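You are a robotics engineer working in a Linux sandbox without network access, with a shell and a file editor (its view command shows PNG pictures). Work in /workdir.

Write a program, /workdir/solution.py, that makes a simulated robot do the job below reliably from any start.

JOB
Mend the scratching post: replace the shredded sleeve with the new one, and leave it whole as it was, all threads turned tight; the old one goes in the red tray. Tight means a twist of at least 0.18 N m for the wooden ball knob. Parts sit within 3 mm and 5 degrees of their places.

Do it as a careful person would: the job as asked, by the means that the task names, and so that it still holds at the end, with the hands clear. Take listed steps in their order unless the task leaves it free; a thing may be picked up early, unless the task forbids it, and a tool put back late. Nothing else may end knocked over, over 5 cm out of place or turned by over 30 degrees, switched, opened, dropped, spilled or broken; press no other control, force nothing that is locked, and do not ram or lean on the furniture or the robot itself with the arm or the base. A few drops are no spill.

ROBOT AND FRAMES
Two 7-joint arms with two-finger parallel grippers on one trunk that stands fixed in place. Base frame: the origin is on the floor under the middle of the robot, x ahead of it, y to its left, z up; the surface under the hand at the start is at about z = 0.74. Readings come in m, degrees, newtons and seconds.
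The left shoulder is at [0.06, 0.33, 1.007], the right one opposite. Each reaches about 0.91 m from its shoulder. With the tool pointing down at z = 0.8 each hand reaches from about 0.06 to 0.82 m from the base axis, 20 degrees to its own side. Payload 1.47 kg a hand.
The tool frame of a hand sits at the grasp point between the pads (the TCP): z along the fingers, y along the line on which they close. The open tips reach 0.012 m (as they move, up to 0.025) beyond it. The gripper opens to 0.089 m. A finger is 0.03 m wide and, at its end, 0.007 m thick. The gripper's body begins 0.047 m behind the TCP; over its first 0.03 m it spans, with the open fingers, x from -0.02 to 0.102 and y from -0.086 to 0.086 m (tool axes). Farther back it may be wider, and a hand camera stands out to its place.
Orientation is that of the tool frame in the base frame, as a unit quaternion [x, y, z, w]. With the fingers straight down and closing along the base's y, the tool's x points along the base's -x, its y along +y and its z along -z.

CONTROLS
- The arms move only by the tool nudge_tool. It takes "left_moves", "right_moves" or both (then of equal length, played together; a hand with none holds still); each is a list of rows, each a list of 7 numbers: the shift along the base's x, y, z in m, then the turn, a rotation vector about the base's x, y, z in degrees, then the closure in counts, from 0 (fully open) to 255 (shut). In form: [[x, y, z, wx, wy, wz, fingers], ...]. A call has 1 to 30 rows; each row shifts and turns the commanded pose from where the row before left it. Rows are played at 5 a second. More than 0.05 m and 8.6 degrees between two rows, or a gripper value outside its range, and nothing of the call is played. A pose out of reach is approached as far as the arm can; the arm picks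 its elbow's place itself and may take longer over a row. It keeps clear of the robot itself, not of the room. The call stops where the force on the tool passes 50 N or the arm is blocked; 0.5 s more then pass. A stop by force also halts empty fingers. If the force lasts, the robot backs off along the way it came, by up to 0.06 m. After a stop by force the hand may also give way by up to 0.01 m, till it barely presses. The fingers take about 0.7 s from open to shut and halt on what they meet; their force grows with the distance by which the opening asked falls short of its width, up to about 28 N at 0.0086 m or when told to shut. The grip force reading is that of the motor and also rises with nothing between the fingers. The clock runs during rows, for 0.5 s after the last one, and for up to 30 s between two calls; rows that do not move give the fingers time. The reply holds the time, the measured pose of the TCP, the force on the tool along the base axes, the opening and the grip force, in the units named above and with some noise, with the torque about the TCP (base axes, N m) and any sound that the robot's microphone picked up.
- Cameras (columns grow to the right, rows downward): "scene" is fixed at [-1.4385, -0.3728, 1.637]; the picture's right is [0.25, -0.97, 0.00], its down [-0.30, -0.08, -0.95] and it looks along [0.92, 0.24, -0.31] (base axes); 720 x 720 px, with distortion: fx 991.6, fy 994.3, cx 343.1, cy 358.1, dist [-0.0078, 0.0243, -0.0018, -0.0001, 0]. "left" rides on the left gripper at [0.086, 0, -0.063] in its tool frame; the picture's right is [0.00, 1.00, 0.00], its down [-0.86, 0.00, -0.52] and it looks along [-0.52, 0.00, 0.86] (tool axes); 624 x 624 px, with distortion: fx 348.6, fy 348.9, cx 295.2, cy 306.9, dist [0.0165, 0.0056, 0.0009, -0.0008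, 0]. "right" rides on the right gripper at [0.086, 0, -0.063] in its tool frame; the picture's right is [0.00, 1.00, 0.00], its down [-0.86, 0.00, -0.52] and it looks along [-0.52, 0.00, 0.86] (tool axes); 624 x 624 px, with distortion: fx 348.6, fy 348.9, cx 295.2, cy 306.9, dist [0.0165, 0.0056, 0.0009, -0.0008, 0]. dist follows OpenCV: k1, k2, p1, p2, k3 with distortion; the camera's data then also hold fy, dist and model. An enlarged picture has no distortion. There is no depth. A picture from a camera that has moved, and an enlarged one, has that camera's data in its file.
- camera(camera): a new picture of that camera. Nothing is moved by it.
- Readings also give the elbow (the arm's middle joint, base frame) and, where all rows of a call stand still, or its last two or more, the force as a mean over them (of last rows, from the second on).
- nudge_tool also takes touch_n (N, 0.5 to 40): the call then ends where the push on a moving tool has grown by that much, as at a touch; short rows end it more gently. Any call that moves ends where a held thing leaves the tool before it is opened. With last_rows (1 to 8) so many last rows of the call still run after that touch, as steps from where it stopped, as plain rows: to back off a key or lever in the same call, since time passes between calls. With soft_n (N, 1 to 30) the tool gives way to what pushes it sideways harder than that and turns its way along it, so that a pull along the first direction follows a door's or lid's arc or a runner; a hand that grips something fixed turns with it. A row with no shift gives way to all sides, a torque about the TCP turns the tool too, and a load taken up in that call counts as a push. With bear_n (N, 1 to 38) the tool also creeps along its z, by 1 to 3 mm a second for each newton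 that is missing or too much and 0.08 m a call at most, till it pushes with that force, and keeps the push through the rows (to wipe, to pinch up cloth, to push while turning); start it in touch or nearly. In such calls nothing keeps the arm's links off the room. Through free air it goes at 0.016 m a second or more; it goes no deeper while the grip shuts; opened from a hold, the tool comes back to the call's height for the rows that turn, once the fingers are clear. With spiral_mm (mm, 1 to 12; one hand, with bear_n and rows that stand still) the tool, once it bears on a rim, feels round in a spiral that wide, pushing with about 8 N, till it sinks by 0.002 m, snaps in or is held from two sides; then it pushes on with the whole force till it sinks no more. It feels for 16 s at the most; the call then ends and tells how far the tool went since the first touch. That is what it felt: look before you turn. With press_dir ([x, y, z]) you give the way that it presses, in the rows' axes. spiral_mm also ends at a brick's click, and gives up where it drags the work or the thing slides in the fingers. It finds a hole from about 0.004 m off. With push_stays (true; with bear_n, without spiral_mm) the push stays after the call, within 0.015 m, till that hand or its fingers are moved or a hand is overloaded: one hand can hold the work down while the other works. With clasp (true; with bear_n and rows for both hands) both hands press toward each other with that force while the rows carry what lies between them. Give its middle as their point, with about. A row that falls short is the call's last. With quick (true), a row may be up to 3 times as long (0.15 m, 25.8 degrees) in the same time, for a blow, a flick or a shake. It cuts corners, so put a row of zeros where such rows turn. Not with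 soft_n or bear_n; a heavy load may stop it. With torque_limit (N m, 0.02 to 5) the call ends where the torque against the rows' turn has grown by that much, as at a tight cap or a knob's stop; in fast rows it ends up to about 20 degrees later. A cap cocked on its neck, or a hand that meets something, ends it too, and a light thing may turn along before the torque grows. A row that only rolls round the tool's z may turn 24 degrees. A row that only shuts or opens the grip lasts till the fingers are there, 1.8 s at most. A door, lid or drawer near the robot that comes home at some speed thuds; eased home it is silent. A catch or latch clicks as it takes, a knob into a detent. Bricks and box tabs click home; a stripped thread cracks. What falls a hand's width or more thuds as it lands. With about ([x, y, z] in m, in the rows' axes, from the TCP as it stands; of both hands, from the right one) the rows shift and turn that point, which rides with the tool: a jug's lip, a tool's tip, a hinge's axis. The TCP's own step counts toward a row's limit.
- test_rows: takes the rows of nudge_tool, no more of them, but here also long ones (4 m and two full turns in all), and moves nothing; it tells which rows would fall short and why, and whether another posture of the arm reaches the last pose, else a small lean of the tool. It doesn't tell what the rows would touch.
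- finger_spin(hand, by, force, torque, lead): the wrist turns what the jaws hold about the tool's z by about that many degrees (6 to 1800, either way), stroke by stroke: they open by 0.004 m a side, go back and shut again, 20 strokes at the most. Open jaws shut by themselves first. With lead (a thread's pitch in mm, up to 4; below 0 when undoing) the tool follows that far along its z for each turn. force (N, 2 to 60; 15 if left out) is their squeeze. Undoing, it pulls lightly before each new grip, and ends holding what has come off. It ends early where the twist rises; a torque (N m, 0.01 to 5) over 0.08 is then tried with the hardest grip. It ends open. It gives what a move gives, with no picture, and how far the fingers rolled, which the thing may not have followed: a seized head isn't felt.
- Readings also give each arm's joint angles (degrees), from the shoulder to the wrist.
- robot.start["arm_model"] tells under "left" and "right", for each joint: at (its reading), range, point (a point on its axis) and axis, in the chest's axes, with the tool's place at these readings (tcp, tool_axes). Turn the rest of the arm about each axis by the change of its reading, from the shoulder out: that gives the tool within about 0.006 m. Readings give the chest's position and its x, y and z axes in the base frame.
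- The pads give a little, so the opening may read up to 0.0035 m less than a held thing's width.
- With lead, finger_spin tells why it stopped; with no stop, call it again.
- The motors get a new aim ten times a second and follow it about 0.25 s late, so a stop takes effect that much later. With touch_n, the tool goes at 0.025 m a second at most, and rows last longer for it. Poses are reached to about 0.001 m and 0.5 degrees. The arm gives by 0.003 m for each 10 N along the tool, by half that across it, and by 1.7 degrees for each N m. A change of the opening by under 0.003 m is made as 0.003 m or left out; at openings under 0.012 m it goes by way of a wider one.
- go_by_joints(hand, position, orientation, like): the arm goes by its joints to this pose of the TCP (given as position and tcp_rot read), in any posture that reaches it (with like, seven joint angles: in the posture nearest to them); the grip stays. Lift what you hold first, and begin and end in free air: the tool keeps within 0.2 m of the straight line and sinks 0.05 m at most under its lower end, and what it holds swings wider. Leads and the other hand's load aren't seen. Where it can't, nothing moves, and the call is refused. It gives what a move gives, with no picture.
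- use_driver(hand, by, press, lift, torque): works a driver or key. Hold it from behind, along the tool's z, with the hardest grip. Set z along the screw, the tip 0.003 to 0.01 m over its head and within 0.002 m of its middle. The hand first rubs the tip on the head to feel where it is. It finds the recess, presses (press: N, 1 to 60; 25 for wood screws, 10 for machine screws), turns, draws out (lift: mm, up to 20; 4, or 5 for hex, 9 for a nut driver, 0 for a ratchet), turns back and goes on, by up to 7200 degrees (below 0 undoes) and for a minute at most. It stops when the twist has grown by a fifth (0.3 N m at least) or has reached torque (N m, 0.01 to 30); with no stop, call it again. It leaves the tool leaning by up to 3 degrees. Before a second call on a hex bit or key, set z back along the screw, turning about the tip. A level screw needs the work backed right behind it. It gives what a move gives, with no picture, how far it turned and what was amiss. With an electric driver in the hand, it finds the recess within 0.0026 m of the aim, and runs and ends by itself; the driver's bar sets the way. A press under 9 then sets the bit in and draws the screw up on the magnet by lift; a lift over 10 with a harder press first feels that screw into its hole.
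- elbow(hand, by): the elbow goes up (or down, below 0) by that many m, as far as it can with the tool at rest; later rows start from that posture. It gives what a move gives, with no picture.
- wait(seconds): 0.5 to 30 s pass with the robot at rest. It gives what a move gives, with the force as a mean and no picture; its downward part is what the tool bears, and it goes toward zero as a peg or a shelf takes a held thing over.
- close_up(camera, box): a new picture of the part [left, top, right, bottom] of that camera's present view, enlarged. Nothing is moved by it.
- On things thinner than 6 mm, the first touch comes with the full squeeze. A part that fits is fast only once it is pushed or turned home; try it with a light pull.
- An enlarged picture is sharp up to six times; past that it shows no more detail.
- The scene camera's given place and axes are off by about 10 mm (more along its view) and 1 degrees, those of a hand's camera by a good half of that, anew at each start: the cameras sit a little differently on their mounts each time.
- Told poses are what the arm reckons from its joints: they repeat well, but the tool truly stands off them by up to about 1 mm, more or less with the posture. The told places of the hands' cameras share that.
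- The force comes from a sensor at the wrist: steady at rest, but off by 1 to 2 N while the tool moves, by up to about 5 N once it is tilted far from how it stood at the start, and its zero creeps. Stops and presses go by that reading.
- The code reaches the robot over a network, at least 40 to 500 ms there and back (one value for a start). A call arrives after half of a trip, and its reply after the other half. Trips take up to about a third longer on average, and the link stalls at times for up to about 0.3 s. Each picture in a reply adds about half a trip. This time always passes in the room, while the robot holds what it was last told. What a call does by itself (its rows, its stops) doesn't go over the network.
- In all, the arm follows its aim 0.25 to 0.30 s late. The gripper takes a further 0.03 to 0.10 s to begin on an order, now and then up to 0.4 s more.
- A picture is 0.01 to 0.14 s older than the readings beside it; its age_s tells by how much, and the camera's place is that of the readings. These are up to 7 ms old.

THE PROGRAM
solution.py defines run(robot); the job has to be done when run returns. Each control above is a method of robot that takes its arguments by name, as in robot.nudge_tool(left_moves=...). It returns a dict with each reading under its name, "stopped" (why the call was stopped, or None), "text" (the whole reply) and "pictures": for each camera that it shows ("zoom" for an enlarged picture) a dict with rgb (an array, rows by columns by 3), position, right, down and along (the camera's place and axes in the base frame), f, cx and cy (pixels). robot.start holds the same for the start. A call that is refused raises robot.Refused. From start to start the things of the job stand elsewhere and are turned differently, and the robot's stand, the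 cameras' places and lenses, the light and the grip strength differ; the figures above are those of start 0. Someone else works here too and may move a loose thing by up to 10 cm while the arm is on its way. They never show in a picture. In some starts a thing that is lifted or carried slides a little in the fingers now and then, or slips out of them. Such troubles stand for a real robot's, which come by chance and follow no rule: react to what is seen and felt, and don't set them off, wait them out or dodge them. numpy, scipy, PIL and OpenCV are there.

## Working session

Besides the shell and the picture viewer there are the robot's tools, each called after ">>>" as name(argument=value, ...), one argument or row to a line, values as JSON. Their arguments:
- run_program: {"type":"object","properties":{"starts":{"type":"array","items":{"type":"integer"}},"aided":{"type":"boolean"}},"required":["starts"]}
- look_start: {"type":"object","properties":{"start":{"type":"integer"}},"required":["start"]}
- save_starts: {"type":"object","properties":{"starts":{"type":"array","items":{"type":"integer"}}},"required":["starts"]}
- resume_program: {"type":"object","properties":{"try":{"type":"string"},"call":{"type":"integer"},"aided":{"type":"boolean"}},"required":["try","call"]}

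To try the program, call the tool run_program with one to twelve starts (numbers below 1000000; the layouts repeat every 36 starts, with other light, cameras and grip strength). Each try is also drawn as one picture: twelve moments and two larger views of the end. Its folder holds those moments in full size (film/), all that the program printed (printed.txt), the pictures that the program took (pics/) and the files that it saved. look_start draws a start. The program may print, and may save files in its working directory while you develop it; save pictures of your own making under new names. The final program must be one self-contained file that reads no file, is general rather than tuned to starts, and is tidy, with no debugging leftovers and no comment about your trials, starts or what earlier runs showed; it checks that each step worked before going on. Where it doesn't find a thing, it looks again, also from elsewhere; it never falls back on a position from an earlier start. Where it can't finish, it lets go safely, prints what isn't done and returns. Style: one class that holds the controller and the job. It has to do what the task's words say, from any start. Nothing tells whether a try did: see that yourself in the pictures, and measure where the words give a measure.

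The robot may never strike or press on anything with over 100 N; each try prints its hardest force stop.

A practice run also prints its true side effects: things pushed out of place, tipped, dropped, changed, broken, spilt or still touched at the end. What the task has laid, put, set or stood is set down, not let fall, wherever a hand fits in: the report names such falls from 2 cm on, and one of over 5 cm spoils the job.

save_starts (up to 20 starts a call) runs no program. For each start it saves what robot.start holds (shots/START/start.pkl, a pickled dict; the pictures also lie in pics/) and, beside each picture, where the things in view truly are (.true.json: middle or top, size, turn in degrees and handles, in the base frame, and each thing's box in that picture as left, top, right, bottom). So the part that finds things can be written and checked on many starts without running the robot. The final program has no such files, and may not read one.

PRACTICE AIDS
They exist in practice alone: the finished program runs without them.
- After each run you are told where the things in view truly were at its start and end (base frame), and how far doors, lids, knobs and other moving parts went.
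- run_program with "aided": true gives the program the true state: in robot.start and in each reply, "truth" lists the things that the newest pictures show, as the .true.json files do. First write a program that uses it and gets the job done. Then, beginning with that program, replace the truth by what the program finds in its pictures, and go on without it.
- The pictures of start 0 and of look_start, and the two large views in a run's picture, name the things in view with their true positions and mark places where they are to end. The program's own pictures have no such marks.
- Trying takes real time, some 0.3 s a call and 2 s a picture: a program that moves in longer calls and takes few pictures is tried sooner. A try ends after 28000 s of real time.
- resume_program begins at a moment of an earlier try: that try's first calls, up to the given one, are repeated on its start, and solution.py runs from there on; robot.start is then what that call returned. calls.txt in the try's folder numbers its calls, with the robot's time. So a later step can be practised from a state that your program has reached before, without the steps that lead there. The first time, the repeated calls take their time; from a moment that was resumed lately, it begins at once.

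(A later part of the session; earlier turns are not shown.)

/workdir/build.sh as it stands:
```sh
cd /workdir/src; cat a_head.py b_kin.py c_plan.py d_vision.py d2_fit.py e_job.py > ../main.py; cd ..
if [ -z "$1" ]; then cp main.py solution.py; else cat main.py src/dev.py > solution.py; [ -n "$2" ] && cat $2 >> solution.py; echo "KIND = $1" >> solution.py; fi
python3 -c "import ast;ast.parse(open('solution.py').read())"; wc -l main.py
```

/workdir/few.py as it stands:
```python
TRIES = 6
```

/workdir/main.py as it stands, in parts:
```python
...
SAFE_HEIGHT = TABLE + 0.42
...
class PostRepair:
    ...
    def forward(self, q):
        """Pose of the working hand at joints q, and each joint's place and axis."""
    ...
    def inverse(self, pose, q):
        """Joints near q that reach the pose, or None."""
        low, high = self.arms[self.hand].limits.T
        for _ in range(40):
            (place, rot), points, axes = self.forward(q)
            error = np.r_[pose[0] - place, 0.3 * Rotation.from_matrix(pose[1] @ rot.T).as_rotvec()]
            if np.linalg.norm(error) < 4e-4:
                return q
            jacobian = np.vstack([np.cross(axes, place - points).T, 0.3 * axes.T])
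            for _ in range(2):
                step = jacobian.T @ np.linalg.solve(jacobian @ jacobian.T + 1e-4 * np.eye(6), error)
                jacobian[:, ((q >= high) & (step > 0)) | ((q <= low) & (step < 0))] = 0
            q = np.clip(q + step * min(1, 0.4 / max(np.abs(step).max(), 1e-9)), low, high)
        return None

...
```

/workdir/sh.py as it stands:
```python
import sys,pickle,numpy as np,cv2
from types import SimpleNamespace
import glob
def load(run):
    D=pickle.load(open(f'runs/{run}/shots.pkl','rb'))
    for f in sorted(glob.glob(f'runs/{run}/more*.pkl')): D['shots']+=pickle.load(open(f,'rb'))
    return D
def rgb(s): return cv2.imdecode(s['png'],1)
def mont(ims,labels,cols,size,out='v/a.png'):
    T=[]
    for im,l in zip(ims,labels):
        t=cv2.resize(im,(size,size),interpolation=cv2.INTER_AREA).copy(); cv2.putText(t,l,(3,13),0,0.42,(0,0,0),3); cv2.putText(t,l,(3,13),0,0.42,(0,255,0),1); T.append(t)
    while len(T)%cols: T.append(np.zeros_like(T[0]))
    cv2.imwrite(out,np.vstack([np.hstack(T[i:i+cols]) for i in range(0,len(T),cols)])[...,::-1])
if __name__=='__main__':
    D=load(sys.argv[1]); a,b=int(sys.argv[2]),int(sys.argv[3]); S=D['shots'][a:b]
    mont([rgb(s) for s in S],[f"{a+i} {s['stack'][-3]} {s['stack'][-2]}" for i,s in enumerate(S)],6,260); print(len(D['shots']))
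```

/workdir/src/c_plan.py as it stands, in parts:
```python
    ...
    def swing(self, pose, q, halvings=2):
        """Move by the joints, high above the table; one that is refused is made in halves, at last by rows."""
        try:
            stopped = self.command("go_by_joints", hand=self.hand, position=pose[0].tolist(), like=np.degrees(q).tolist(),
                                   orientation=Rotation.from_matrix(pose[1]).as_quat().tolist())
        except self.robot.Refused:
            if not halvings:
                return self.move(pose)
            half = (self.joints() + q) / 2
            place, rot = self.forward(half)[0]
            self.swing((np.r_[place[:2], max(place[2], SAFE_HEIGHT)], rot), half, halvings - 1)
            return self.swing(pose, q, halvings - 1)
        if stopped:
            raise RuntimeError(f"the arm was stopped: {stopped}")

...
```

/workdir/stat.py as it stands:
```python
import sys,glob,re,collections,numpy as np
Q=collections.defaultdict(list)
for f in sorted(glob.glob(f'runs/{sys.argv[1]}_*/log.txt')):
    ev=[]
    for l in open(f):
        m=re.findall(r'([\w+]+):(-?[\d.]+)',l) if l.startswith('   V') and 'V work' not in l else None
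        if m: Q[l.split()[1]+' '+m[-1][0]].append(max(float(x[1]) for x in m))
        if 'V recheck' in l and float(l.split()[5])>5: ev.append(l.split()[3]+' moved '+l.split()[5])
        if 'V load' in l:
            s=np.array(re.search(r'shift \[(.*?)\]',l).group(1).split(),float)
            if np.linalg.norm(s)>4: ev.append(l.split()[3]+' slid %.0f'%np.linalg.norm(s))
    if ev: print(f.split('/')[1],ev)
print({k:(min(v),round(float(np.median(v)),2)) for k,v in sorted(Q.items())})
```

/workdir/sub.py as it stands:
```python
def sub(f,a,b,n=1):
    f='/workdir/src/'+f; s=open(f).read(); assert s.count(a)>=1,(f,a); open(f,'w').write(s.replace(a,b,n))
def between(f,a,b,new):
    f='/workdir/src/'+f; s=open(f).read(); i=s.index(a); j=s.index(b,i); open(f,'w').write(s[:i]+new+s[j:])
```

```bash
cd /workdir && python3 stat.py 031; sed -n '/PUT old tray/,/PICK new/p' runs/031_start156/log.txt | grep -v "File\|~~\|^$" | cut -c1-260 | head -44; echo =====; grep -B10 -A40 "PRINT Setback" runs/031_start128/log.txt | grep -v "File\|~~\|^$" | cut -c1-200
```

```text
031_start129 ['new moved 29.9']
031_start133 ['new slid 5']
031_start135 ['new slid 45']
{'load blue': (0.74, 0.86), 'load knob': (0.52, 0.6), 'load new': (0.68, 0.79), 'load old': (0.62, 0.71), 'post core': (0.88, 0.92), 'post old+blue+knob': (0.39, 0.5), 'post rod': (0.64, 0.73), 'post rod+new': (0.62, 0.72), 'recheck blue': (0.66, 0.83), 'recheck knob': (0.47, 0.63), 'recheck new': (0.67, 0.77), 'recheck old': (0.45, 0.65), 'tray tray': (0.53, 0.74)}
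PUT old tray
   428.7 r nudge_4  p[0.449, 0.2619, 1.1596] F[-1.3, 0.9, 0.3] w0.0559 q[68, 36, 5, 50, -49, 79, -106]  
   428.7 r go_by_  p[0.449, 0.2619, 1.1596] F[-1.3, 0.9, 0.3] w0.0559 q[68, 36, 5, 50, -49, 79, -106]  
   428.7 r go_by_  p[0.449, 0.2619, 1.1596] F[-1.3, 0.9, 0.3] w0.0559 q[68, 36, 5, 50, -49, 79, -106]  
   428.7 r go_by_  p[0.449, 0.2619, 1.1596] F[-1.3, 0.9, 0.3] w0.0559 q[68, 36, 5, 50, -49, 79, -106]  
   431.4 r nudge_9  p[0.4321, 0.2564, 1.1581] F[-1.3, 0.5, 0.3] w0.0559 q[69, 49, 3, 23, -37, 94, -88]  
   432.5 r nudge_5  p[0.43, 0.2546, 1.1576] F[-1.1, 0.8, 0.2] w0.0559 q[68, 49, 3, 22, -36, 95, -84]  
PRINT Setback: the arm fell short of its goal.
    return self.move(pose)
BACKOFF
   433.9 r nudge_2 {'touch_n': 6} p[0.43, 0.2547, 1.1573] F[-1.1, 0.7, 0.2] w0.0559 q[68, 49, 3, 22, -36, 95, -84]  
PUT old tray
   433.9 r go_by_  p[0.43, 0.2547, 1.1573] F[-1.1, 0.7, 0.2] w0.0559 q[68, 49, 3, 22, -36, 95, -84]  
   433.9 r go_by_  p[0.43, 0.2547, 1.1573] F[-1.1, 0.7, 0.2] w0.0559 q[68, 49, 3, 22, -36, 95, -84]  
   433.9 r go_by_  p[0.43, 0.2547, 1.1573] F[-1.1, 0.7, 0.2] w0.0559 q[68, 49, 3, 22, -36, 95, -84]  
   436.1 r nudge_8  p[0.4285, 0.2543, 1.157] F[-1.1, 0.6, 0.1] w0.0559 q[70, 47, -3, 26, -30, 93, -84]  
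PRINT Setback: the arm fell short of its goal.
    return self.move(pose)
BACKOFF
   437.3 r nudge_2 {'touch_n': 6} p[0.4283, 0.2545, 1.157] F[-1.3, 0.6, 0.1] w0.0559 q[70, 47, -3, 26, -30, 93, -83]  
   437.3 r go_by_  p[0.4283, 0.2545, 1.157] F[-1.3, 0.6, 0.1] w0.0559 q[70, 47, -3, 26, -30, 93, -83]  
   437.3 r go_by_  p[0.4283, 0.2545, 1.157] F[-1.3, 0.6, 0.1] w0.0559 q[70, 47, -3, 26, -30, 93, -83]  
   437.3 r go_by_  p[0.4283, 0.2545, 1.157] F[-1.3, 0.6, 0.1] w0.0559 q[70, 47, -3, 26, -30, 93, -83]  
   441.1 r nudge_10  p[0.5942, -0.0103, 1.1942] F[-0.9, -0.1, -0.4] w0.0559 q[46, 30, -12, 44, -17, 94, -41]  
   443.8 r go_by_  p[0.5933, -0.2861, 1.2158] F[-0.6, -0.1, -0.7] w0.0559 q[13, 13, -2, 63, -15, 97, 4]  
   446.7 r go_by_  p[0.2998, -0.559, 1.2002] F[-0.1, 0.0, -0.9] w0.0559 q[-42, -22, -1, 100, 0, 102, 92]  
   452.7 l go_by_  p[0.3234, 0.2536, 1.1802] F[0.7, -0.4, -0.8] w0.0703 q[16, -30, 0, 108, 1, 106, -164]  
   461.2 l go_by_  p[0.3833, 0.2736, 1.16] F[0.9, -0.5, -0.7] w0.0703 q[8, -26, 1, 110, 0, 96, 119]  
   468.2 l go_by_  p[0.4228, 0.1339, 1.1599] F[0.6, -0.5, -1.1] w0.0703 q[37, -11, -4, 97, -8, 93, -92]  
   V post #26 3 err [-1.8 0.5] yaw -2.0 rod:0.68
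   V tray #26 3 err [-1.1 -0.1] yaw 0.3 tray:0.74
   V work [('new', 'err [-0.9 -0.1 0.0] tilt 0.0/0'), ('knob', 'err [-1.3 -0.5 0.5] tilt 0.0/0'), ('blue', 'err [0.9 0.6 0.0] tilt 0.0/0')] new:0.77 knob:0.49 blue:0.47 cpu 1
   475.1 l go_by_  p[0.3002, 0.5598, 1.2002] F[1.0, -0.4, -0.6] w0.0703 q[-41, -22, -2, 100, -1, 102, 92]  
PUT old tray
   482.8 r nudge_30  p[0.3085, 0.2589, 0.8734] F[0.5, 0.8, -1.8] w0.0559 q[16, 43, 49, 102, 25, 36, 87]  
   484.1 r nudge_2  p[0.3098, 0.2859, 0.8618] F[0.3, 0.8, -1.9] w0.0559 q[21, 48, 47, 94, 22, 37, 86]  
   485.4 r nudge_2  p[0.3093, 0.2885, 0.8631] F[0.6, 0.6, -1.9] w0.0559 q[21, 49, 47, 94, 22, 38, 86]  
   V load #27 old shift [-0.1 -0.1 -0.0] err [-0.0 0.9 -0.4] tilt 0.2/0 old:0.69 old:0.69
   V tray #27 1 err [1.4 -1.0] yaw 1.4 tray:0.76
   488.9 r nudge_3  p[0.3133, 0.2882, 0.8627] F[0.7, 0.8, -1.9] w0.0559 q[22, 49, 46, 92, 22, 39, 87]  
   491.8 r nudge_10 {'touch_n': 4} p[0.313, 0.2882, 0.822] F[0.5, 0.8, -1.8] w0.0559 q[22, 54, 46, 92, 20, 36, 85]  
   493.9 r nudge_9 {'touch_n': 4} p[0.3135, 0.288, 0.8159] F[0.8, 1.1, -0.7] w0.0559 q[22, 54, 46, 92, 20, 36, 84] stopped in row 7 (right hand): the force on the tool changed by as much as was asked; the commanded pose now l 
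   495.6 r nudge_2  p[0.3136, 0.288, 0.816] F[0.6, 0.9, -0.9] w0.0888 q[22, 54, 46, 92, 20, 35, 84]  
   497.8 r nudge_6  p[0.3482, 0.2459, 0.8653] F[0.7, 0.8, -0.9] w0.0888 q[14, 47, 48, 96, 22, 42, 83]  
=====
   V recheck #26 new moved 1.5 err [0.5 -1.0 0.0] tilt 0.0/0 new:0.76
   441.6 r nudge_9 {'touch_n': 8} p[0.3111, -0.12, 0.8121] F[0.9, -0.3, 0.2] w0.0888 q[13, 8, 1, 144, 48, 64, 29]  
   V recheck #27 new moved 0.4 err [0.2 -0.8 0.0] tilt 0.0/0 new:0.80
   444.4 r wait {'seconds': 0.5} p[0.3112, -0.1201, 0.8122] F[0.9, -0.2, 0.2] w0.0888 q[13, 8, 1, 144, 48, 64, 29]  
   445.9 r nudge_2  p[0.3113, -0.1202, 0.8122] F[1.0, -0.4, 0.1] w0.0559 q[13, 8, 1, 144, 48, 64, 29]  
   448.9 r nudge_5 {'touch_n': 5} p[0.3104, -0.1195, 0.8614] F[0.5, -0.3, -0.4] w0.0559 q[13, 0, 1, 144, 45, 70, 35]  
   450.2 r wait {'seconds': 0.5} p[0.3102, -0.1193, 0.8621] F[0.4, -0.2, -0.5] w0.0559 q[13, -1, 1, 144, 45, 70, 35]  
   V load #28 new shift [-0.8 1.0 -0.8] err [0.1 0.4 -0.8] tilt 0.2/0 new:0.76 new:0.77
PUT new rod
   453.5 r nudge_12  p[0.4082, -0.077, 0.9549] F[1.1, -0.7, 0.2] w0.0 q[12, -2, 1, 130, 51, 71, 56] stopped in row 5 (right hand): the held thing left the tool; the commanded pose is now the measured 
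PRINT Setback: the new sleeve slipped out of the fingers.
    stopped = self.command("nudge_tool", **{self.hand + "_moves": rows[first:first + 30]}, **options)
    try: return super().command(control, **a)
BACKOFF
   455.3 r nudge_2  p[0.4082, -0.0771, 0.9546] F[1.0, -0.5, 0.1] w0.0701 q[12, -2, 1, 130, 51, 71, 55]  
   457.6 r nudge_8 {'touch_n': 6} p[0.4078, -0.0768, 0.9855] F[0.9, -0.2, -0.3] w0.0701 q[12, -5, 1, 128, 50, 74, 59]  
   459.6 r nudge_6  p[0.4076, -0.0772, 1.1593] F[0.8, -0.3, -0.5] w0.0701 q[11, -10, 0, 107, 47, 94, 77]  
   465.1 r go_by_  p[0.3437, -0.1063, 1.1798] F[-0.1, -0.4, 0.3] w0.0701 q[40, -18, -2, 100, 0, 98, -156]  
   468.1 r go_by_  p[0.3435, 0.0146, 1.1793] F[-0.1, 0.3, 0.3] w0.0701 q[43, 3, 4, 77, 6, 105, -131]  
   471.2 r go_by_  p[0.3636, 0.1146, 1.1493] F[0.2, 0.0, 0.0] w0.0701 q[45, 20, 5, 61, 13, 103, -102]  
   478.3 r go_by_  p[0.4634, -0.0664, 1.1502] F[-0.5, 0.3, 0.5] w0.0701 q[39, 12, -1, 71, -8, 106, 136]  
   482.0 r go_by_  p[0.4136, -0.1667, 1.1301] F[0.6, -0.1, -0.5] w0.0701 q[18, -29, -1, 123, 14, 72, 135]  
   486.5 r go_by_  p[0.3009, -0.5593, 1.2] F[0.0, 0.0, -0.1] w0.0701 q[-43, -22, 0, 100, 0, 102, 91]  
   492.6 l go_by_  p[0.3241, 0.2539, 1.1803] F[0.2, 0.0, -0.3] w0.0703 q[17, -30, -1, 108, 1, 106, -164]  
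   500.6 l go_by_  p[0.3839, 0.2737, 1.1599] F[0.4, -0.1, -0.2] w0.0703 q[7, -26, 2, 110, 1, 96, 119]  
   507.9 l go_by_  p[0.4229, 0.1343, 1.16] F[0.3, 0.2, 0.2] w0.0703 q[36, -11, -2, 97, -8, 93, -92]  
   V post #36 8 err [-0.1 0.7] yaw 1.0 rod:0.78
   V tray #36 8 err [0.1 0.6] yaw 0.1 tray:0.72
   V work [('knob', 'err [0.1 1.4 0.5] tilt 0.0/0'), ('blue', 'err [0.2 0.4 0.0] tilt 0.0/0'), ('old', 'err [0.6 2.6 0.0] tilt 0.0/0'), ('new', 'err [-0.2 0.2 0.0] tilt 0.0/0')] knob:0.56 blue:0.51 ol
PICK new
   516.4 l go_by_  p[0.2996, 0.5602, 1.2006] F[0.4, -0.1, -0.2] w0.0703 q[-42, -22, -1, 100, -1, 102, 92]  
   521.5 r nudge_15  p[0.3824, -0.1487, 0.8617] F[0.9, -0.1, -0.3] w0.0701 q[-9, 2, 14, 142, 52, 65, 40]  
   522.6 r nudge_2  p[0.3833, -0.1478, 0.8609] F[0.7, -0.2, -0.4] w0.0701 q[-9, 2, 14, 142, 52, 64, 40]  
   524.0 r nudge_2  p[0.3832, -0.1478, 0.8609] F[0.8, -0.2, -0.3] w0.0888 q[-9, 2, 14, 142, 52, 64, 40]  
   V recheck #37 new moved 1.5 err [0.9 -0.9 0.0] tilt 0.0/0 new:0.74
   529.3 r nudge_9 {'touch_n': 8} p[0.3652, -0.097, 0.8113] F[0.6, -0.3, -0.1] w0.0888 q[-4, 9, 19, 144, 62, 54, 35]  
   V recheck #38 new moved 1.1 err [0.2 -0.1 0.0] tilt 0.0/0 new:0.75
   532.1 r wait {'seconds': 0.5} p[0.3654, -0.0973, 0.8114] F[0.7, -0.2, 0.0] w0.0888 q[-4, 9, 19, 144, 62, 54, 35]  
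   534.2 r nudge_2  p[0.3654, -0.0973, 0.8116] F[0.4, -0.4, -0.2] w0.0559 q[-4, 9, 19, 144, 62, 54, 36]  
   537.2 r nudge_5 {'touch_n': 5} p[0.366, -0.0978, 0.8627] F[0.9, -0.7, -1.1] w0.0559 q[-4, 0, 18, 144, 58, 60, 42]  
   538.4 r wait {'seconds': 0.5} p[0.3659, -0.0977, 0.8625] F[0.8, -0.7, -1.1] w0.0559 q[-4, 0, 18, 144, 58, 60, 42]  
   V load #39 new shift [-0.4 1.2 -0.1] err [-0.2 1.2 -0.6] tilt 0.2/0 new:0.78 new:0.79
PUT new rod
   543.1 r nudge_11  p[0.5363, -0.021, 1.0742] F[0.5, -0.2, -1.2] w0.0557 q[0, 24, 19, 80, 39, 89, 74]  
   V load #40 new shift [0.5 -0.8 -3.7] err [-0.1 0.4 0.3] tilt 1.8/1 new:0.83 new:0.83
   V post #40 1 err [-0.2 1.9] yaw 1.0 rod:0.77
   547.0 r nudge_7  p[0.5876, 0.0121, 1.0777] F[0.7, -0.3, -1.4] w0.0557 q[5, 40, 20, 56, 36, 94, 81]  
   V load #41 new shift [-0.1 -0.1 -0.1] err [-0.4 0.2 -0.9] tilt 0.0/1 new:0.82 new:0.82
```

View /workdir/runs/031_start156/film.png

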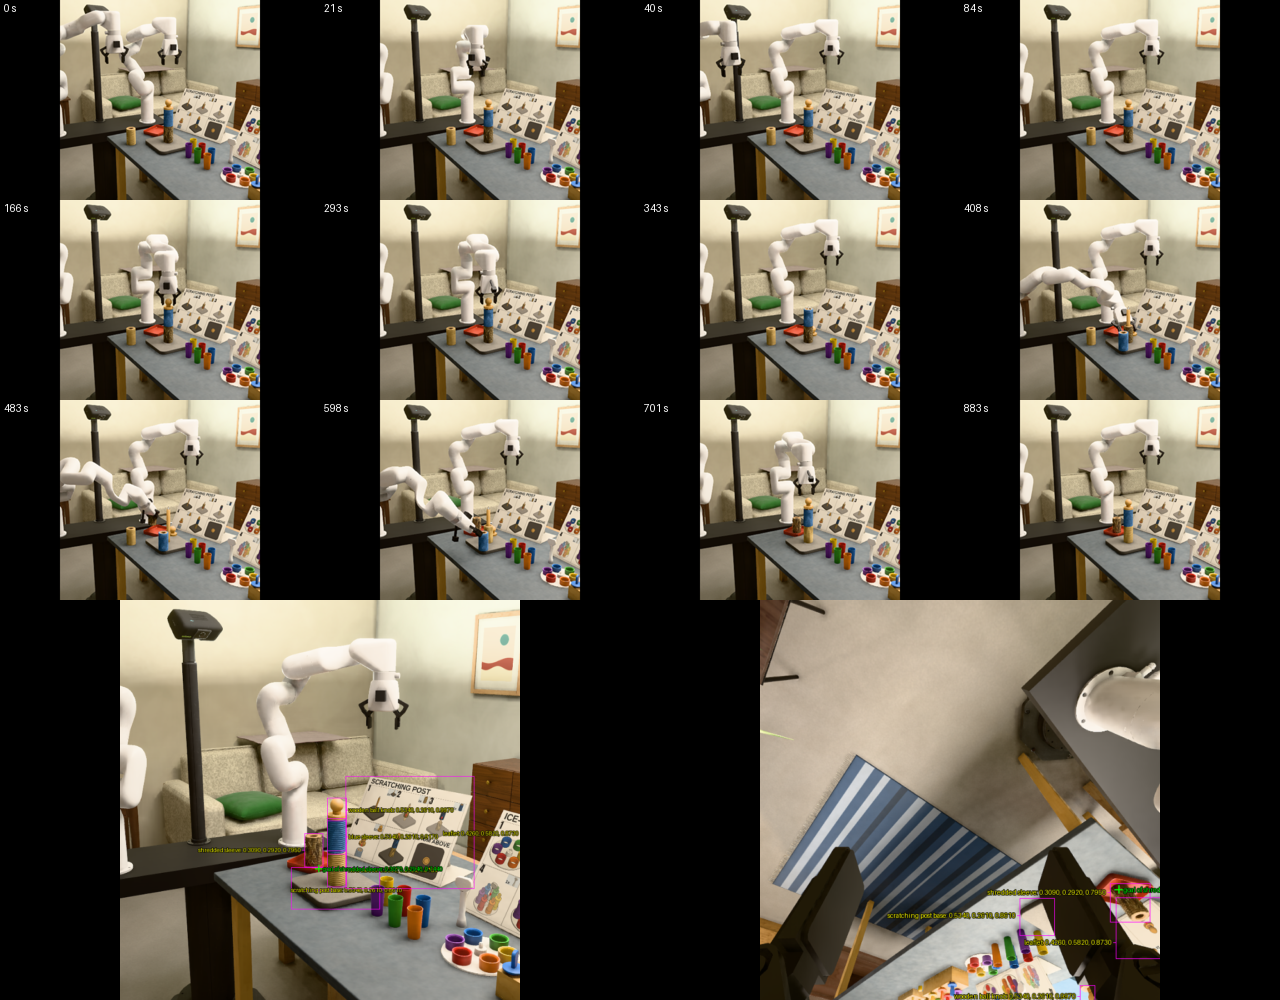

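```bash
cd /workdir && python3 - <<'E'
from sub import *
sub('c_plan.py','''            place, rot = self.forward(half)[0]
            self.swing((np.r_[place[:2], max(place[2], SAFE_HEIGHT)], rot), half, halvings - 1)
''','''            for _ in range(40):
                half[1] -= 0.02 * (self.forward(half)[0][0][2] < SAFE_HEIGHT)  # the shoulder lifts the arm
            self.swing(self.forward(half)[0], half, halvings - 1)
''')
E
bash build.sh Dev few.py; grep -h "V post #10" runs/03[01]*/log.txt | cut -c1-200
```

```text
1263 main.py
   V post #10 10 err [-1.2 0.6] yaw 0.0 old+blue+knob:0.00 old+blue+knob:0.50 old+blue+knob:0.19 old+blue+knob:0.12 old+blue+knob:0.18
   V post #10 10 err [-1.1 0.5] yaw 0.0 old+blue+knob:0.51
   V post #10 10 err [0.2 0.3] yaw 1.0 old+blue+knob:0.00 old+blue+knob:0.56 old+blue+knob:0.19 old+blue+knob:0.11 old+blue+knob:0.32
   V post #10 10 err [0.2 0.3] yaw 1.0 old+blue+knob:0.55
   V post #10 10 err [-0.7 -0.0] yaw 0.0 old+blue+knob:0.00 old+blue+knob:0.51 old+blue+knob:0.19 old+blue+knob:0.13 old+blue+knob:0.16
   V post #10 10 err [-0.7 -0.1] yaw 0.0 old+blue+knob:0.51
   V post #10 10 err [0.1 1.1] yaw -1.0 old+blue+knob:0.00 old+blue+knob:0.53 old+blue+knob:0.19 old+blue+knob:0.14 old+blue+knob:0.27
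   V post #10 10 err [0.1 1.1] yaw -1.0 old+blue+knob:0.54
   V post #10 10 err [-0.2 0.0] yaw 2.0 old+blue+knob:0.00 old+blue+knob:0.48 old+blue+knob:0.22 old+blue+knob:0.11 old+blue+knob:0.14
   V post #10 10 err [-0.3 -0.0] yaw 2.0 old+blue+knob:0.50
   V post #10 10 err [0.1 0.7] yaw 0.0 old+blue+knob:0.00 old+blue+knob:0.49 old+blue+knob:0.13 old+blue+knob:0.17 old+blue+knob:0.19
   V post #10 10 err [0.1 0.7] yaw 0.0 old+blue+knob:0.49
   V post #10 10 err [0.1 0.4] yaw 0.0 old+blue+knob:0.00 old+blue+knob:0.49 old+blue+knob:0.23 old+blue+knob:0.11 old+blue+knob:0.09
   V post #10 10 err [0.1 0.4] yaw 0.0 old+blue+knob:0.51
   V post #10 10 err [2.4 0.7] yaw 0.0 old+blue+knob:0.00 old+blue+knob:0.46 old+blue+knob:0.16 old+blue+knob:0.19 old+blue+knob:0.11
   V post #10 10 err [2.5 0.6] yaw 0.0 old+blue+knob:0.47
   V post #10 10 err [0.9 0.1] yaw -1.0 old+blue+knob:0.00 old+blue+knob:0.52 old+blue+knob:0.18 old+blue+knob:0.19 old+blue+knob:0.11
   V post #10 10 err [0.8 0.2] yaw -1.0 old+blue+knob:0.52
   V post #10 10 err [0.2 -0.4] yaw 1.0 old+blue+knob:0.00 old+blue+knob:0.55 old+blue+knob:0.19 old+blue+knob:0.14 old+blue+knob:0.15
   V post #10 10 err [0.2 -0.5] yaw 1.0 old+blue+knob:0.55
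   V post #10 10 err [-0.1 0.6] yaw 0.0 old+blue+knob:0.00 old+blue+knob:0.49 old+blue+knob:0.20 old+blue+knob:0.13 old+blue+knob:0.12
   V post #10 10 err [-0.0 0.5] yaw 0.0 old+blue+knob:0.53
   V post #10 10 err [-0.7 0.8] yaw 2.0 old+blue+knob:0.00 old+blue+knob:0.48 old+blue+knob:0.25 old+blue+knob:0.10 old+blue+knob:0.10
   V post #10 10 err [-0.7 0.7] yaw 2.0 old+blue+knob:0.50
   V post #10 10 err [0.2 0.6] yaw 1.0 old+blue+knob:0.00 old+blue+knob:0.54 old+blue+knob:0.22 old+blue+knob:0.48 old+blue+knob:0.12
   V post #10 10 err [0.2 0.6] yaw 1.0 old+blue+knob:0.54
   V post #10 10 err [0.3 -0.7] yaw 0.0 old+blue+knob:0.00 old+blue+knob:0.46 old+blue+knob:0.23 old+blue+knob:0.10 old+blue+knob:0.18
   V post #10 10 err [0.4 -0.8] yaw 0.0 old+blue+knob:0.46
   V post #10 10 err [-0.8 1.4] yaw 0.0 old+blue+knob:0.00 old+blue+knob:0.47 old+blue+knob:0.12 old+blue+knob:0.20 old+blue+knob:0.13
   V post #10 10 err [-0.7 1.2] yaw 0.0 old+blue+knob:0.54
   V post #10 10 err [0.1 0.4] yaw 0.0 old+blue+knob:0.00 old+blue+knob:0.52 old+blue+knob:0.18 old+blue+knob:0.12 old+blue+knob:0.10
   V post #10 10 err [0.1 0.4] yaw 0.0 old+blue+knob:0.52
   V post #10 10 err [1.1 0.8] yaw 0.0 old+blue+knob:0.00 old+blue+knob:0.49 old+blue+knob:0.13 old+blue+knob:0.19 old+blue+knob:0.17
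   V post #10 10 err [1.2 0.9] yaw 0.0 old+blue+knob:0.50
   V post #10 10 err [1.1 0.8] yaw 1.0 old+blue+knob:0.00 old+blue+knob:0.50 old+blue+knob:0.17 old+blue+knob:0.14 old+blue+knob:0.11
   V post #10 10 err [1.0 0.7] yaw 1.0 old+blue+knob:0.52
   V post #10 10 err [-0.0 -0.1] yaw 0.0 old+blue+knob:0.00 old+blue+knob:0.52 old+blue+knob:0.20 old+blue+knob:0.14 old+blue+knob:0.11
   V post #10 10 err [0.0 -0.1] yaw 0.0 old+blue+knob:0.53
   V post #10 10 err [-1.5 -0.5] yaw 0.0 old+blue+knob:0.00 old+blue+knob:0.39 old+blue+knob:0.18 old+blue+knob:0.12 old+blue+knob:0.11
   V post #10 10 err [-1.5 -0.3] yaw 0.0 old+blue+knob:0.50
```

>>> run_program(
  starts=[192,136,137,138,139,140,141,142,143,144],
  aided=true,
)

```text
start 192: the program ran to its end; ended at 759 s after 249 calls; force stops 0; side effects: none; picture: runs/032_start192/film.png
truly, at the start (base frame, m): scratching post base middle [0.535, 0.262, 0.861], turned 4.0 degrees; new sleeve middle [0.418, 0.068, 0.791], turned 36.0 degrees; blue sleeve middle [0.535, 0.262, 0.917], turned 4.0 degrees; wooden ball knob middle [0.535, 0.262, 0.997], turned 4.0 degrees; shredded sleeve middle [0.535, 0.262, 0.815], turned 4.0 degrees; post scrap top [0.307, 0.294, 0.744], turned 29.0 degrees; red tray middle [0.307, 0.294, 0.752], turned 29.0 degrees; leaflet middle [0.426, 0.582, 0.873], turned 17.0 degrees
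truly, at the end (base frame, m): scratching post base middle [0.534, 0.26, 0.861], turned 3.0 degrees; new sleeve middle [0.534, 0.262, 0.815], turned 56.0 degrees; blue sleeve middle [0.535, 0.26, 0.917], turned 14.0 degrees; wooden ball knob middle [0.534, 0.26, 0.997], turned -47.0 degrees; shredded sleeve middle [0.304, 0.298, 0.795], turned 104.0 degrees; post scrap top [0.307, 0.294, 0.744], turned 29.0 degrees; leaflet middle [0.426, 0.582, 0.873], turned 17.0 degrees
The post is mended.

start 136: the program ran to its end; ended at 736 s after 223 calls; force stops 0; side effects: none; picture: runs/032_start136/film.png
truly, at the start (base frame, m): scratching post base middle [0.591, -0.155, 0.861], turned -45.0 degrees; new sleeve middle [0.315, -0.218, 0.791], turned 95.0 degrees; blue sleeve middle [0.591, -0.155, 0.917], turned -45.0 degrees; wooden ball knob middle [0.591, -0.155, 0.997], turned -45.0 degrees; shredded sleeve middle [0.591, -0.155, 0.815], turned -45.0 degrees; post scrap top [0.424, -0.004, 0.744], turned -26.0 degrees
truly, at the end (base frame, m): scratching post base middle [0.591, -0.155, 0.861], turned -45.0 degrees; new sleeve middle [0.591, -0.154, 0.815], turned 56.0 degrees; blue sleeve middle [0.589, -0.155, 0.917], turned -27.0 degrees; wooden ball knob middle [0.591, -0.155, 0.997], turned -84.0 degrees; shredded sleeve middle [0.425, -0.006, 0.795], turned -45.0 degrees; post scrap top [0.424, -0.004, 0.744], turned -26.0 degrees
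The post is mended.

start 137: the program ran to its end; ended at 787 s after 240 calls; force stops 0; side effects: none; picture: runs/032_start137/film.png
truly, at the start (base frame, m): scratching post base middle [0.583, 0.042, 0.861], turned -20.0 degrees; new sleeve middle [0.363, -0.064, 0.791], turned 162.0 degrees; blue sleeve middle [0.583, 0.042, 0.917], turned -20.0 degrees; wooden ball knob middle [0.583, 0.042, 0.997], turned -20.0 degrees; shredded sleeve middle [0.583, 0.042, 0.815], turned -20.0 degrees; post scrap top [0.349, 0.093, 0.744], turned -14.0 degrees
truly, at the end (base frame, m): scratching post base middle [0.583, 0.042, 0.861], turned -20.0 degrees; new sleeve middle [0.584, 0.041, 0.815], turned 152.0 degrees; blue sleeve middle [0.583, 0.043, 0.917], turned -20.0 degrees; wooden ball knob middle [0.583, 0.042, 0.997], turned -7.0 degrees; shredded sleeve middle [0.349, 0.092, 0.795], turned 0.0 degrees; post scrap top [0.349, 0.093, 0.744], turned -14.0 degrees
The post is mended.

start 138: the program ran to its end; ended at 722 s after 232 calls; force stops 0; side effects: none; picture: runs/032_start138/film.png
truly, at the start (base frame, m): scratching post base middle [0.624, 0.015, 0.861], turned -41.0 degrees; new sleeve middle [0.355, -0.033, 0.791], turned 63.0 degrees; blue sleeve middle [0.624, 0.015, 0.917], turned -41.0 degrees; wooden ball knob middle [0.624, 0.015, 0.997], turned -41.0 degrees; shredded sleeve middle [0.624, 0.015, 0.815], turned -41.0 degrees; post scrap top [0.46, 0.166, 0.744], turned -38.0 degrees; red tray middle [0.46, 0.166, 0.752], turned -38.0 degrees
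truly, at the end (base frame, m): scratching post base middle [0.624, 0.015, 0.861], turned -41.0 degrees; new sleeve middle [0.623, 0.015, 0.815], turned 64.0 degrees; blue sleeve middle [0.625, 0.015, 0.917], turned -42.0 degrees; wooden ball knob middle [0.624, 0.015, 0.997], turned -43.0 degrees; shredded sleeve middle [0.456, 0.167, 0.795], turned -21.0 degrees; post scrap top [0.46, 0.166, 0.744], turned -38.0 degrees
The post is mended.

start 139: the program ran to its end; ended at 721 s after 231 calls; force stops 0; side effects: none; picture: runs/032_start139/film.png
truly, at the start (base frame, m): scratching post base middle [0.664, -0.06, 0.861], turned 8.0 degrees; new sleeve middle [0.366, -0.131, 0.791], turned -98.0 degrees; blue sleeve middle [0.664, -0.06, 0.917], turned 8.0 degrees; wooden ball knob middle [0.664, -0.06, 0.997], turned 8.0 degrees; shredded sleeve middle [0.664, -0.06, 0.815], turned 8.0 degrees; post scrap top [0.428, 0.018, 0.744], turned -16.0 degrees
truly, at the end (base frame, m): scratching post base middle [0.664, -0.059, 0.861], turned 7.0 degrees; new sleeve middle [0.665, -0.06, 0.815], turned -98.0 degrees; blue sleeve middle [0.665, -0.058, 0.917], turned 8.0 degrees; wooden ball knob middle [0.664, -0.059, 0.997], turned -33.0 degrees; shredded sleeve middle [0.425, 0.018, 0.795], turned 28.0 degrees; post scrap top [0.428, 0.018, 0.744], turned -16.0 degrees
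The post is mended.

start 140: the program ran to its end; ended at 762 s after 234 calls; force stops 0; side effects: none; picture: runs/032_start140/film.png
truly, at the start (base frame, m): scratching post base middle [0.596, 0.008, 0.861], turned -24.0 degrees; new sleeve middle [0.326, -0.001, 0.791], turned -122.0 degrees; blue sleeve middle [0.596, 0.008, 0.917], turned -24.0 degrees; wooden ball knob middle [0.596, 0.008, 0.997], turned -24.0 degrees; shredded sleeve middle [0.596, 0.008, 0.815], turned -24.0 degrees; post scrap top [0.426, 0.149, 0.744], turned -39.0 degrees
truly, at the end (base frame, m): scratching post base middle [0.596, 0.007, 0.861], turned -24.0 degrees; new sleeve middle [0.596, 0.008, 0.815], turned -72.0 degrees; blue sleeve middle [0.597, 0.008, 0.917], turned -24.0 degrees; wooden ball knob middle [0.596, 0.007, 0.997], turned -5.0 degrees; shredded sleeve middle [0.425, 0.148, 0.795], turned 6.0 degrees; post scrap top [0.426, 0.149, 0.744], turned -39.0 degrees
The post is mended.

start 141: the program ran to its end; ended at 798 s after 234 calls; force stops 0; side effects: none; picture: runs/032_start141/film.png
truly, at the start (base frame, m): scratching post base middle [0.627, -0.1, 0.861], turned -23.0 degrees; new sleeve middle [0.389, -0.205, 0.791], turned -163.0 degrees; blue sleeve middle [0.627, -0.1, 0.917], turned -23.0 degrees; wooden ball knob middle [0.627, -0.1, 0.997], turned -23.0 degrees; shredded sleeve middle [0.627, -0.1, 0.815], turned -23.0 degrees; post scrap top [0.419, -0.037, 0.744], turned -22.0 degrees
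truly, at the end (base frame, m): scratching post base middle [0.627, -0.1, 0.861], turned -23.0 degrees; new sleeve middle [0.628, -0.1, 0.815], turned 167.0 degrees; blue sleeve middle [0.629, -0.1, 0.917], turned -22.0 degrees; wooden ball knob middle [0.627, -0.1, 0.997], turned -74.0 degrees; shredded sleeve middle [0.419, -0.039, 0.795], turned 27.0 degrees; post scrap top [0.419, -0.037, 0.744], turned -22.0 degrees
The post is mended.

start 142: the program ran to its end; ended at 797 s after 230 calls; force stops 0; side effects: none; picture: runs/032_start142/film.png
truly, at the start (base frame, m): scratching post base middle [0.597, -0.059, 0.861], turned -29.0 degrees; new sleeve middle [0.38, -0.045, 0.791], turned -56.0 degrees; blue sleeve middle [0.597, -0.059, 0.917], turned -29.0 degrees; wooden ball knob middle [0.597, -0.059, 0.997], turned -29.0 degrees; shredded sleeve middle [0.597, -0.059, 0.815], turned -29.0 degrees; post scrap top [0.468, 0.169, 0.744], turned -21.0 degrees; red tray middle [0.468, 0.169, 0.752], turned -21.0 degrees
truly, at the end (base frame, m): scratching post base middle [0.597, -0.06, 0.861], turned -29.0 degrees; new sleeve middle [0.596, -0.059, 0.815], turned -66.0 degrees; blue sleeve middle [0.598, -0.059, 0.917], turned -29.0 degrees; wooden ball knob middle [0.597, -0.06, 0.997], turned -19.0 degrees; shredded sleeve middle [0.469, 0.168, 0.795], turned -8.0 degrees; post scrap top [0.468, 0.169, 0.744], turned -21.0 degrees
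The post is mended.

start 143: the program ran to its end; ended at 734 s after 231 calls; force stops 0; side effects: none; picture: runs/032_start143/film.png
truly, at the start (base frame, m): scratching post base middle [0.587, -0.11, 0.861], turned -20.0 degrees; new sleeve middle [0.305, -0.157, 0.791], turned -164.0 degrees; blue sleeve middle [0.587, -0.11, 0.917], turned -20.0 degrees; wooden ball knob middle [0.587, -0.11, 0.997], turned -20.0 degrees; shredded sleeve middle [0.587, -0.11, 0.815], turned -20.0 degrees; post scrap top [0.387, -0.021, 0.744], turned -19.0 degrees
truly, at the end (base frame, m): scratching post base middle [0.587, -0.11, 0.861], turned -19.0 degrees; new sleeve middle [0.587, -0.109, 0.815], turned 145.0 degrees; blue sleeve middle [0.587, -0.11, 0.917], turned -18.0 degrees; wooden ball knob middle [0.587, -0.11, 0.997], turned -9.0 degrees; shredded sleeve middle [0.387, -0.023, 0.795], turned 1.0 degrees; post scrap top [0.387, -0.021, 0.744], turned -19.0 degrees
The post is mended.

start 144: the program ran to its end; ended at 781 s after 235 calls; force stops 0; side effects: none; picture: runs/032_start144/film.png
truly, at the start (base frame, m): scratching post base middle [0.573, 0.133, 0.861], turned -6.0 degrees; new sleeve middle [0.402, -0.024, 0.791], turned -179.0 degrees; blue sleeve middle [0.573, 0.133, 0.917], turned -6.0 degrees; wooden ball knob middle [0.573, 0.133, 0.997], turned -6.0 degrees; shredded sleeve middle [0.573, 0.133, 0.815], turned -6.0 degrees; post scrap top [0.349, 0.131, 0.744], turned 4.0 degrees
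truly, at the end (base frame, m): scratching post base middle [0.574, 0.132, 0.861], turned 6.0 degrees; new sleeve middle [0.574, 0.133, 0.815], turned 171.0 degrees; blue sleeve middle [0.573, 0.133, 0.917], turned 6.0 degrees; wooden ball knob middle [0.574, 0.132, 0.997], turned 24.0 degrees; shredded sleeve middle [0.346, 0.13, 0.795], turned 35.0 degrees; post scrap top [0.349, 0.131, 0.744], turned 4.0 degrees
The post is mended.
```

```bash
cd /workdir && python3 stat.py 032; python3 - <<'E'
from ds import *
D=load('032_start144')
print([(i,round(s['time']),s['truth']['scratching post base']['yaw'],s['truth']['wooden ball knob']['yaw']) for i,s in enumerate(D['shots']) if i>8 and 'wooden ball knob' in s['truth']])
E
sed -n '/PICK knob/,/PUT knob/p' runs/032_start144/log.txt | head -34 | cut -c1-300; grep -A12 TIGHTEN runs/032_start144/log.txt | cut -c1-330
```

```text
032_start136 ['blue slid 6', 'new slid 5']
{'load blue': (0.78, 0.86), 'load knob': (0.49, 0.59), 'load new': (0.61, 0.78), 'load old': (0.5, 0.69), 'post core': (0.87, 0.92), 'post old+blue+knob': (0.49, 0.52), 'post rod': (0.65, 0.76), 'post rod+new': (0.52, 0.69), 'recheck blue': (0.74, 0.84), 'recheck knob': (0.58, 0.62), 'recheck new': (0.68, 0.77), 'recheck old': (0.44, 0.58), 'tray tray': (0.56, 0.78)}
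[(9, 55, -6.0, -6.0), (10, 88, -6.0, -6.0), (11, 93, -6.0, -6.0), (12, 319, 6.0, 59.0), (13, 324, 6.0, 55.0), (14, 335, 6.0, 55.0), (15, 352, 6.0, 55.0), (16, 357, 6.0, 55.0), (17, 370, 6.0, 55.0), (18, 376, 6.0, 55.0), (19, 386, 6.0, 55.0), (20, 400, 6.0, 55.0), (21, 406, 6.0, 55.0), (22, 422, 6.0, 55.0), (23, 427, 6.0, 55.0), (24, 439, 6.0, 55.0), (25, 444, 6.0, 55.0), (26, 450, 6.0, 55.0), (27, 459, 6.0, 55.0), (28, 464, 6.0, 55.0), (29, 468, 6.0, 55.0), (30, 488, 6.0, 55.0), (31, 502, 6.0, 55.0), (32, 507, 6.0, 55.0), (33, 516, 6.0, 55.0), (34, 521, 6.0, 55.0), (35, 526, 6.0, 55.0), (36, 541, 6.0, 55.0), (37, 555, 6.0, 55.0), (38, 560, 6.0, 55.0), (39, 568, 6.0, 55.0), (40, 573, 6.0, 44.0), (41, 577, 6.0, 44.0), (42, 599, 6.0, -20.0), (43, 603, 6.0, -20.0), (44, 608, 6.0, -20.0), (45, 773, 6.0, 24.0)]
PICK knob
    78.5 r go_by_  p[0.2999, -0.5597, 1.2] F[-0.4, 0.4, -0.2] w0.0888 q[-44, -22, 0, 100, 0, 102, 91]  
    83.8 l nudge_21  p[0.5337, 0.148, 1.054] F[0.1, -0.2, 0.2] w0.0888 q[-1, 2, 22, 102, -1, 72, 2]  
    85.0 l nudge_2  p[0.5356, 0.1469, 1.054] F[-0.2, -0.3, 0.1] w0.0888 q[0, 2, 22, 102, -1, 72, 2]  
    86.4 l nudge_2  p[0.5355, 0.147, 1.054] F[-0.1, -0.2, 0.2] w0.07 q[0, 2, 22, 102, -1, 72, 2]  
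   V recheck #11 knob moved 1.1 err [0.8 0.1 0.5] tilt 0.0/0 knob:0.61
    91.5 l nudge_8 {'touch_n': 8} p[0.5738, 0.1332, 1.0088] F[0.0, -0.4, 0.0] w0.07 q[2, 15, 22, 92, -6, 74, 5]  
   V recheck #12 knob moved 0.4 err [1.2 0.0 0.5] tilt 0.0/0 knob:0.67
    94.5 l wait {'seconds': 0.5} p[0.5737, 0.1334, 1.0089] F[-0.1, -0.2, 0.1] w0.07 q[2, 15, 22, 92, -6, 74, 5]  
   162.2 l finger {'by': -1800} p[0.5732, 0.1331, 1.0131] F[0.1, -0.2, -0.1] w0.0571 q[22, 15, -1, 90, 0, 75, 151]  fingers rolled: -870.0 | strokes: 6
   224.6 l finger {'by': -1194.0} p[0.5733, 0.1332, 1.0179] F[-0.1, -0.3, 0.0] w0.0571 q[24, 14, -4, 91, 1, 75, 151]  fingers rolled: -720.0 | strokes: 5
   273.0 l finger {'by': -474.0} p[0.5733, 0.1329, 1.0202] F[-0.1, 0.0, 0.0] w0.0571 q[19, 15, 2, 90, -1, 76, 86]  fingers rolled: -474.0 | strokes: 4
   274.4 l nudge_2  p[0.5733, 0.1329, 1.0202] F[-0.1, -0.2, 0.1] w0.0703 q[19, 15, 2, 90, -1, 76, 86]  
   277.8 l nudge_13  p[0.5729, 0.132, 1.0207] F[0.0, -0.1, 0.4] w0.0703 q[13, 15, 10, 90, -3, 76, 6]  
   279.1 l nudge_2  p[0.5745, 0.1338, 1.0155] F[0.0, -0.1, 0.3] w0.0703 q[12, 14, 10, 91, -2, 75, 2]  
   280.6 l nudge_2  p[0.5743, 0.1326, 1.0158] F[-1.2, -2.5, 0.3] w0.0389 q[12, 15, 10, 91, -2, 75, 2]  
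   283.0 l nudge_8 {'bear_n': 4, 'soft_n': 1.5, 'press_dir': [0, 0, 1]} p[0.5741, 0.1336, 1.0159] F[-2.6, 2.8, 0.1] w0.0389 q[18, 14, 4, 91, -1, 74, 66]  
   284.6 l nudge_2  p[0.5746, 0.1329, 1.0173] F[-0.1, 0.0, 0.2] w0.07 q[18, 14, 4, 91, -1, 75, 65]  
   287.3 l nudge_10  p[0.5744, 0.1319, 1.0173] F[-0.2, -0.2, 0.2] w0.0703 q[13, 15, 10, 91, -2, 75, 6]  
   288.5 l nudge_2  p[0.5736, 0.1334, 1.0163] F[-0.2, -0.1, 0.3] w0.07 q[12, 14, 10, 91, -2, 75, 3]  
   290.1 l nudge_2  p[0.5737, 0.1329, 1.0163] F[-0.3, -0.6, 0.2] w0.0392 q[12, 14, 10, 91, -2, 75, 2]  
   292.5 l nudge_8 {'bear_n': 4, 'soft_n': 1.5, 'press_dir': [0, 0, 1]} p[0.5745, 0.1332, 1.0201] F[-0.9, 0.5, 0.0] w0.0392 q[18, 14, 4, 90, -1, 76, 66]  
   293.9 l nudge_2  p[0.574, 0.1322, 1.0201] F[0.0, -0.1, 0.2] w0.0703 q[18, 14, 4, 90, -1, 76, 66]  
   296.7 l nudge_10  p[0.5739, 0.1321, 1.0209] F[-0.1, -0.2, 0.2] w0.0703 q[13, 14, 10, 90, -3, 76, 6]  
   297.9 l nudge_2  p[0.5738, 0.1338, 1.0168] F[-0.2, 0.0, 0.2] w0.0703 q[12, 14, 10, 91, -3, 75, 3]  
   299.5 l nudge_2  p[0.5736, 0.1326, 1.0169] F[-0.3, -2.3, 0.2] w0.0389 q[12, 14, 10, 91, -3, 75, 3]  
   301.8 l nudge_8 {'bear_n': 4, 'soft_n': 1.5, 'press_dir': [0, 0, 1]} p[0.5741, 0.1329, 1.0193] F[0.2, -0.1, -0.2] w0.0389 q[18, 14, 4, 90, -1, 75, 66]  
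   303.4 l nudge_2  p[0.5743, 0.1329, 1.0185] F[-0.2, -0.1, 0.1] w0.0703 q[18, 14, 4, 91, -1, 75, 66]  
   306.1 l nudge_10  p[0.5739, 0.1323, 1.0194] F[-0.2, -0.2, 0.3] w0.0703 q[13, 15, 10, 90, -3, 75, 6]  
   307.4 l nudge_2  p[0.5744, 0.1333, 1.0155] F[0.0, 0.0, 0.1] w0.0703 q[12, 15, 10, 91, -3, 75, 3]  
   308.9 l nudge_2  p[0.5745, 0.1333, 1.0159] F[0.0, 0.0, 0.4] w0.0392 q[12, 15, 10, 91, -3, 75, 3]  
   311.3 l nudge_8 {'bear_n': 4, 'soft_n': 1.5, 'press_dir': [0, 0, 1]} p[0.5745, 0.1333, 1.0297] F[-0.1, -0.3, -0.3] w0.0392 q[18, 14, 4, 89, -1, 77, 66]  
   312.5 l nudge_2  p[0.5743, 0.1333, 1.0292] F[-0.2, -0.2, -0.3] w0.0392 q[18, 14, 4, 89, -1, 77, 66]  
   313.7 l nudge_2 {'touch_n': 5} p[0.5698, 0.1344, 1.0331] F[-0.1, -0.2, -0.1] w0.0392 q[18, 9, 4, 96, -1, 70, 66]  
TIGHTEN
   600.4 l nudge_2  p[0.5364, 0.1463, 1.0615] F[-0.3, 0.0, 0.0] w0.0703 q[17, 2, 4, 100, 0, 72, 1]  
   601.6 l nudge_2  p[0.5364, 0.1462, 1.0614] F[-0.2, -0.1, 0.0] w0.0703 q[17, 2, 4, 100, 0, 72, 1]  
   V recheck #44 knob moved 0.1 err [0.7 0.8 -0.2] tilt 0.0/0 knob:0.62
   606.8 l nudge_8 {'touch_n': 8} p[0.5755, 0.1331, 1.0167] F[-0.2, 0.0, -0.3] w0.0703 q[17, 15, 4, 90, -1, 75, 2]  
   V recheck #45 knob moved 0.2 err [0.9 0.8 -0.2] tilt 0.0/0 knob:0.64
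   675.4 l finger {'by': 1800, 'torque': 0.28} p[0.5741, 0.1323, 1.0138] F[0.0, 0.0, -0.2] w0.0571 q[0, 16, 24, 91, -6, 75, -155]  fingers rolled: 1060.0 | strokes: 7
   739.6 l finger {'by': 1800, 'torque': 0.28} p[0.574, 0.1328, 1.012] F[-0.1, -0.1, -0.2] w0.0571 q[-1, 16, 26, 91, -7, 75, -155]  fingers rolled: 900.0 | strokes: 6
   764.8 l finger {'by': 1800, 'torque': 0.28} p[0.574, 0.1331, 1.011] F[-0.2, 0.0, -0.4] w0.0571 q[6, 15, 17, 91, -4, 74, -72] the twist at the wrist rose to the torque asked for fingers rolled: 133.0 | strokes: 3
   766.1 l nudge_2  p[0.574, 0.1331, 1.011] F[-0.3, 0.0, -0.3] w0.0703 q[6, 15, 17, 91, -4, 74, -72]  
   769.6 l nudge_13  p[0.5741, 0.1326, 1.0111] F[-0.2, 0.0, -0.2] w0.0703 q[13, 15, 10, 92, -2, 74, 1]  
   771.6 l nudge_6  p[0.536, 0.1459, 1.0559] F[-0.3, 0.0, -0.2] w0.0703 q[12, 2, 10, 102, 0, 72, 1]  
   V recheck #46 knob moved 0.4 err [0.5 0.6 0.5] tilt 0.0/0 knob:0.59
```

```bash
cd /workdir && sed -n 34,62p runs/032_start144/calls.txt | tr '\n' ';'; cat > solution.py <<'E'
def run(robot):
    r=robot.camera(camera="scene")
    print([(t["name"],t.get("yaw"),t.get("centre")) for t in r["truth"] if "base" in t["name"] or "knob" in t["name"]])
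E
python3 - <<'E'
import glob,pickle
for f in sorted(glob.glob('/workdir/runs/0[23][0-9]_*/shots.pkl')):
    if int(f.split('/')[3][:3])<28: continue
    S=pickle.load(open(f,'rb'))['shots']; y=[s['truth']['scratching post base']['yaw'] for s in S[9:]]
    if max(y)-min(y)>1: print(f.split('/')[3],y[:6],y[-1])
E
```

```text
34 92.8 s wait;35 93.1 s camera;36 94.5 s wait;37 162.2 s finger_spin;38 224.6 s finger_spin;39 273.0 s finger_spin;40 274.4 s nudge_tool;41 277.8 s nudge_tool;42 279.1 s nudge_tool;43 280.6 s nudge_tool;44 283.0 s nudge_tool;45 284.6 s nudge_tool;46 287.3 s nudge_tool;47 288.5 s nudge_tool;48 290.1 s nudge_tool;49 292.5 s nudge_tool;50 293.9 s nudge_tool;51 296.7 s nudge_tool;52 297.9 s nudge_tool;53 299.5 s nudge_tool;54 301.8 s nudge_tool;55 303.4 s nudge_tool;56 306.1 s nudge_tool;57 307.4 s nudge_tool;58 308.9 s nudge_tool;59 311.3 s nudge_tool;60 312.5 s nudge_tool;61 313.7 s nudge_tool;62 314.9 s wait;032_start144 [-6.0, -6.0, -6.0, 6.0, 6.0, 6.0] 6.0
```

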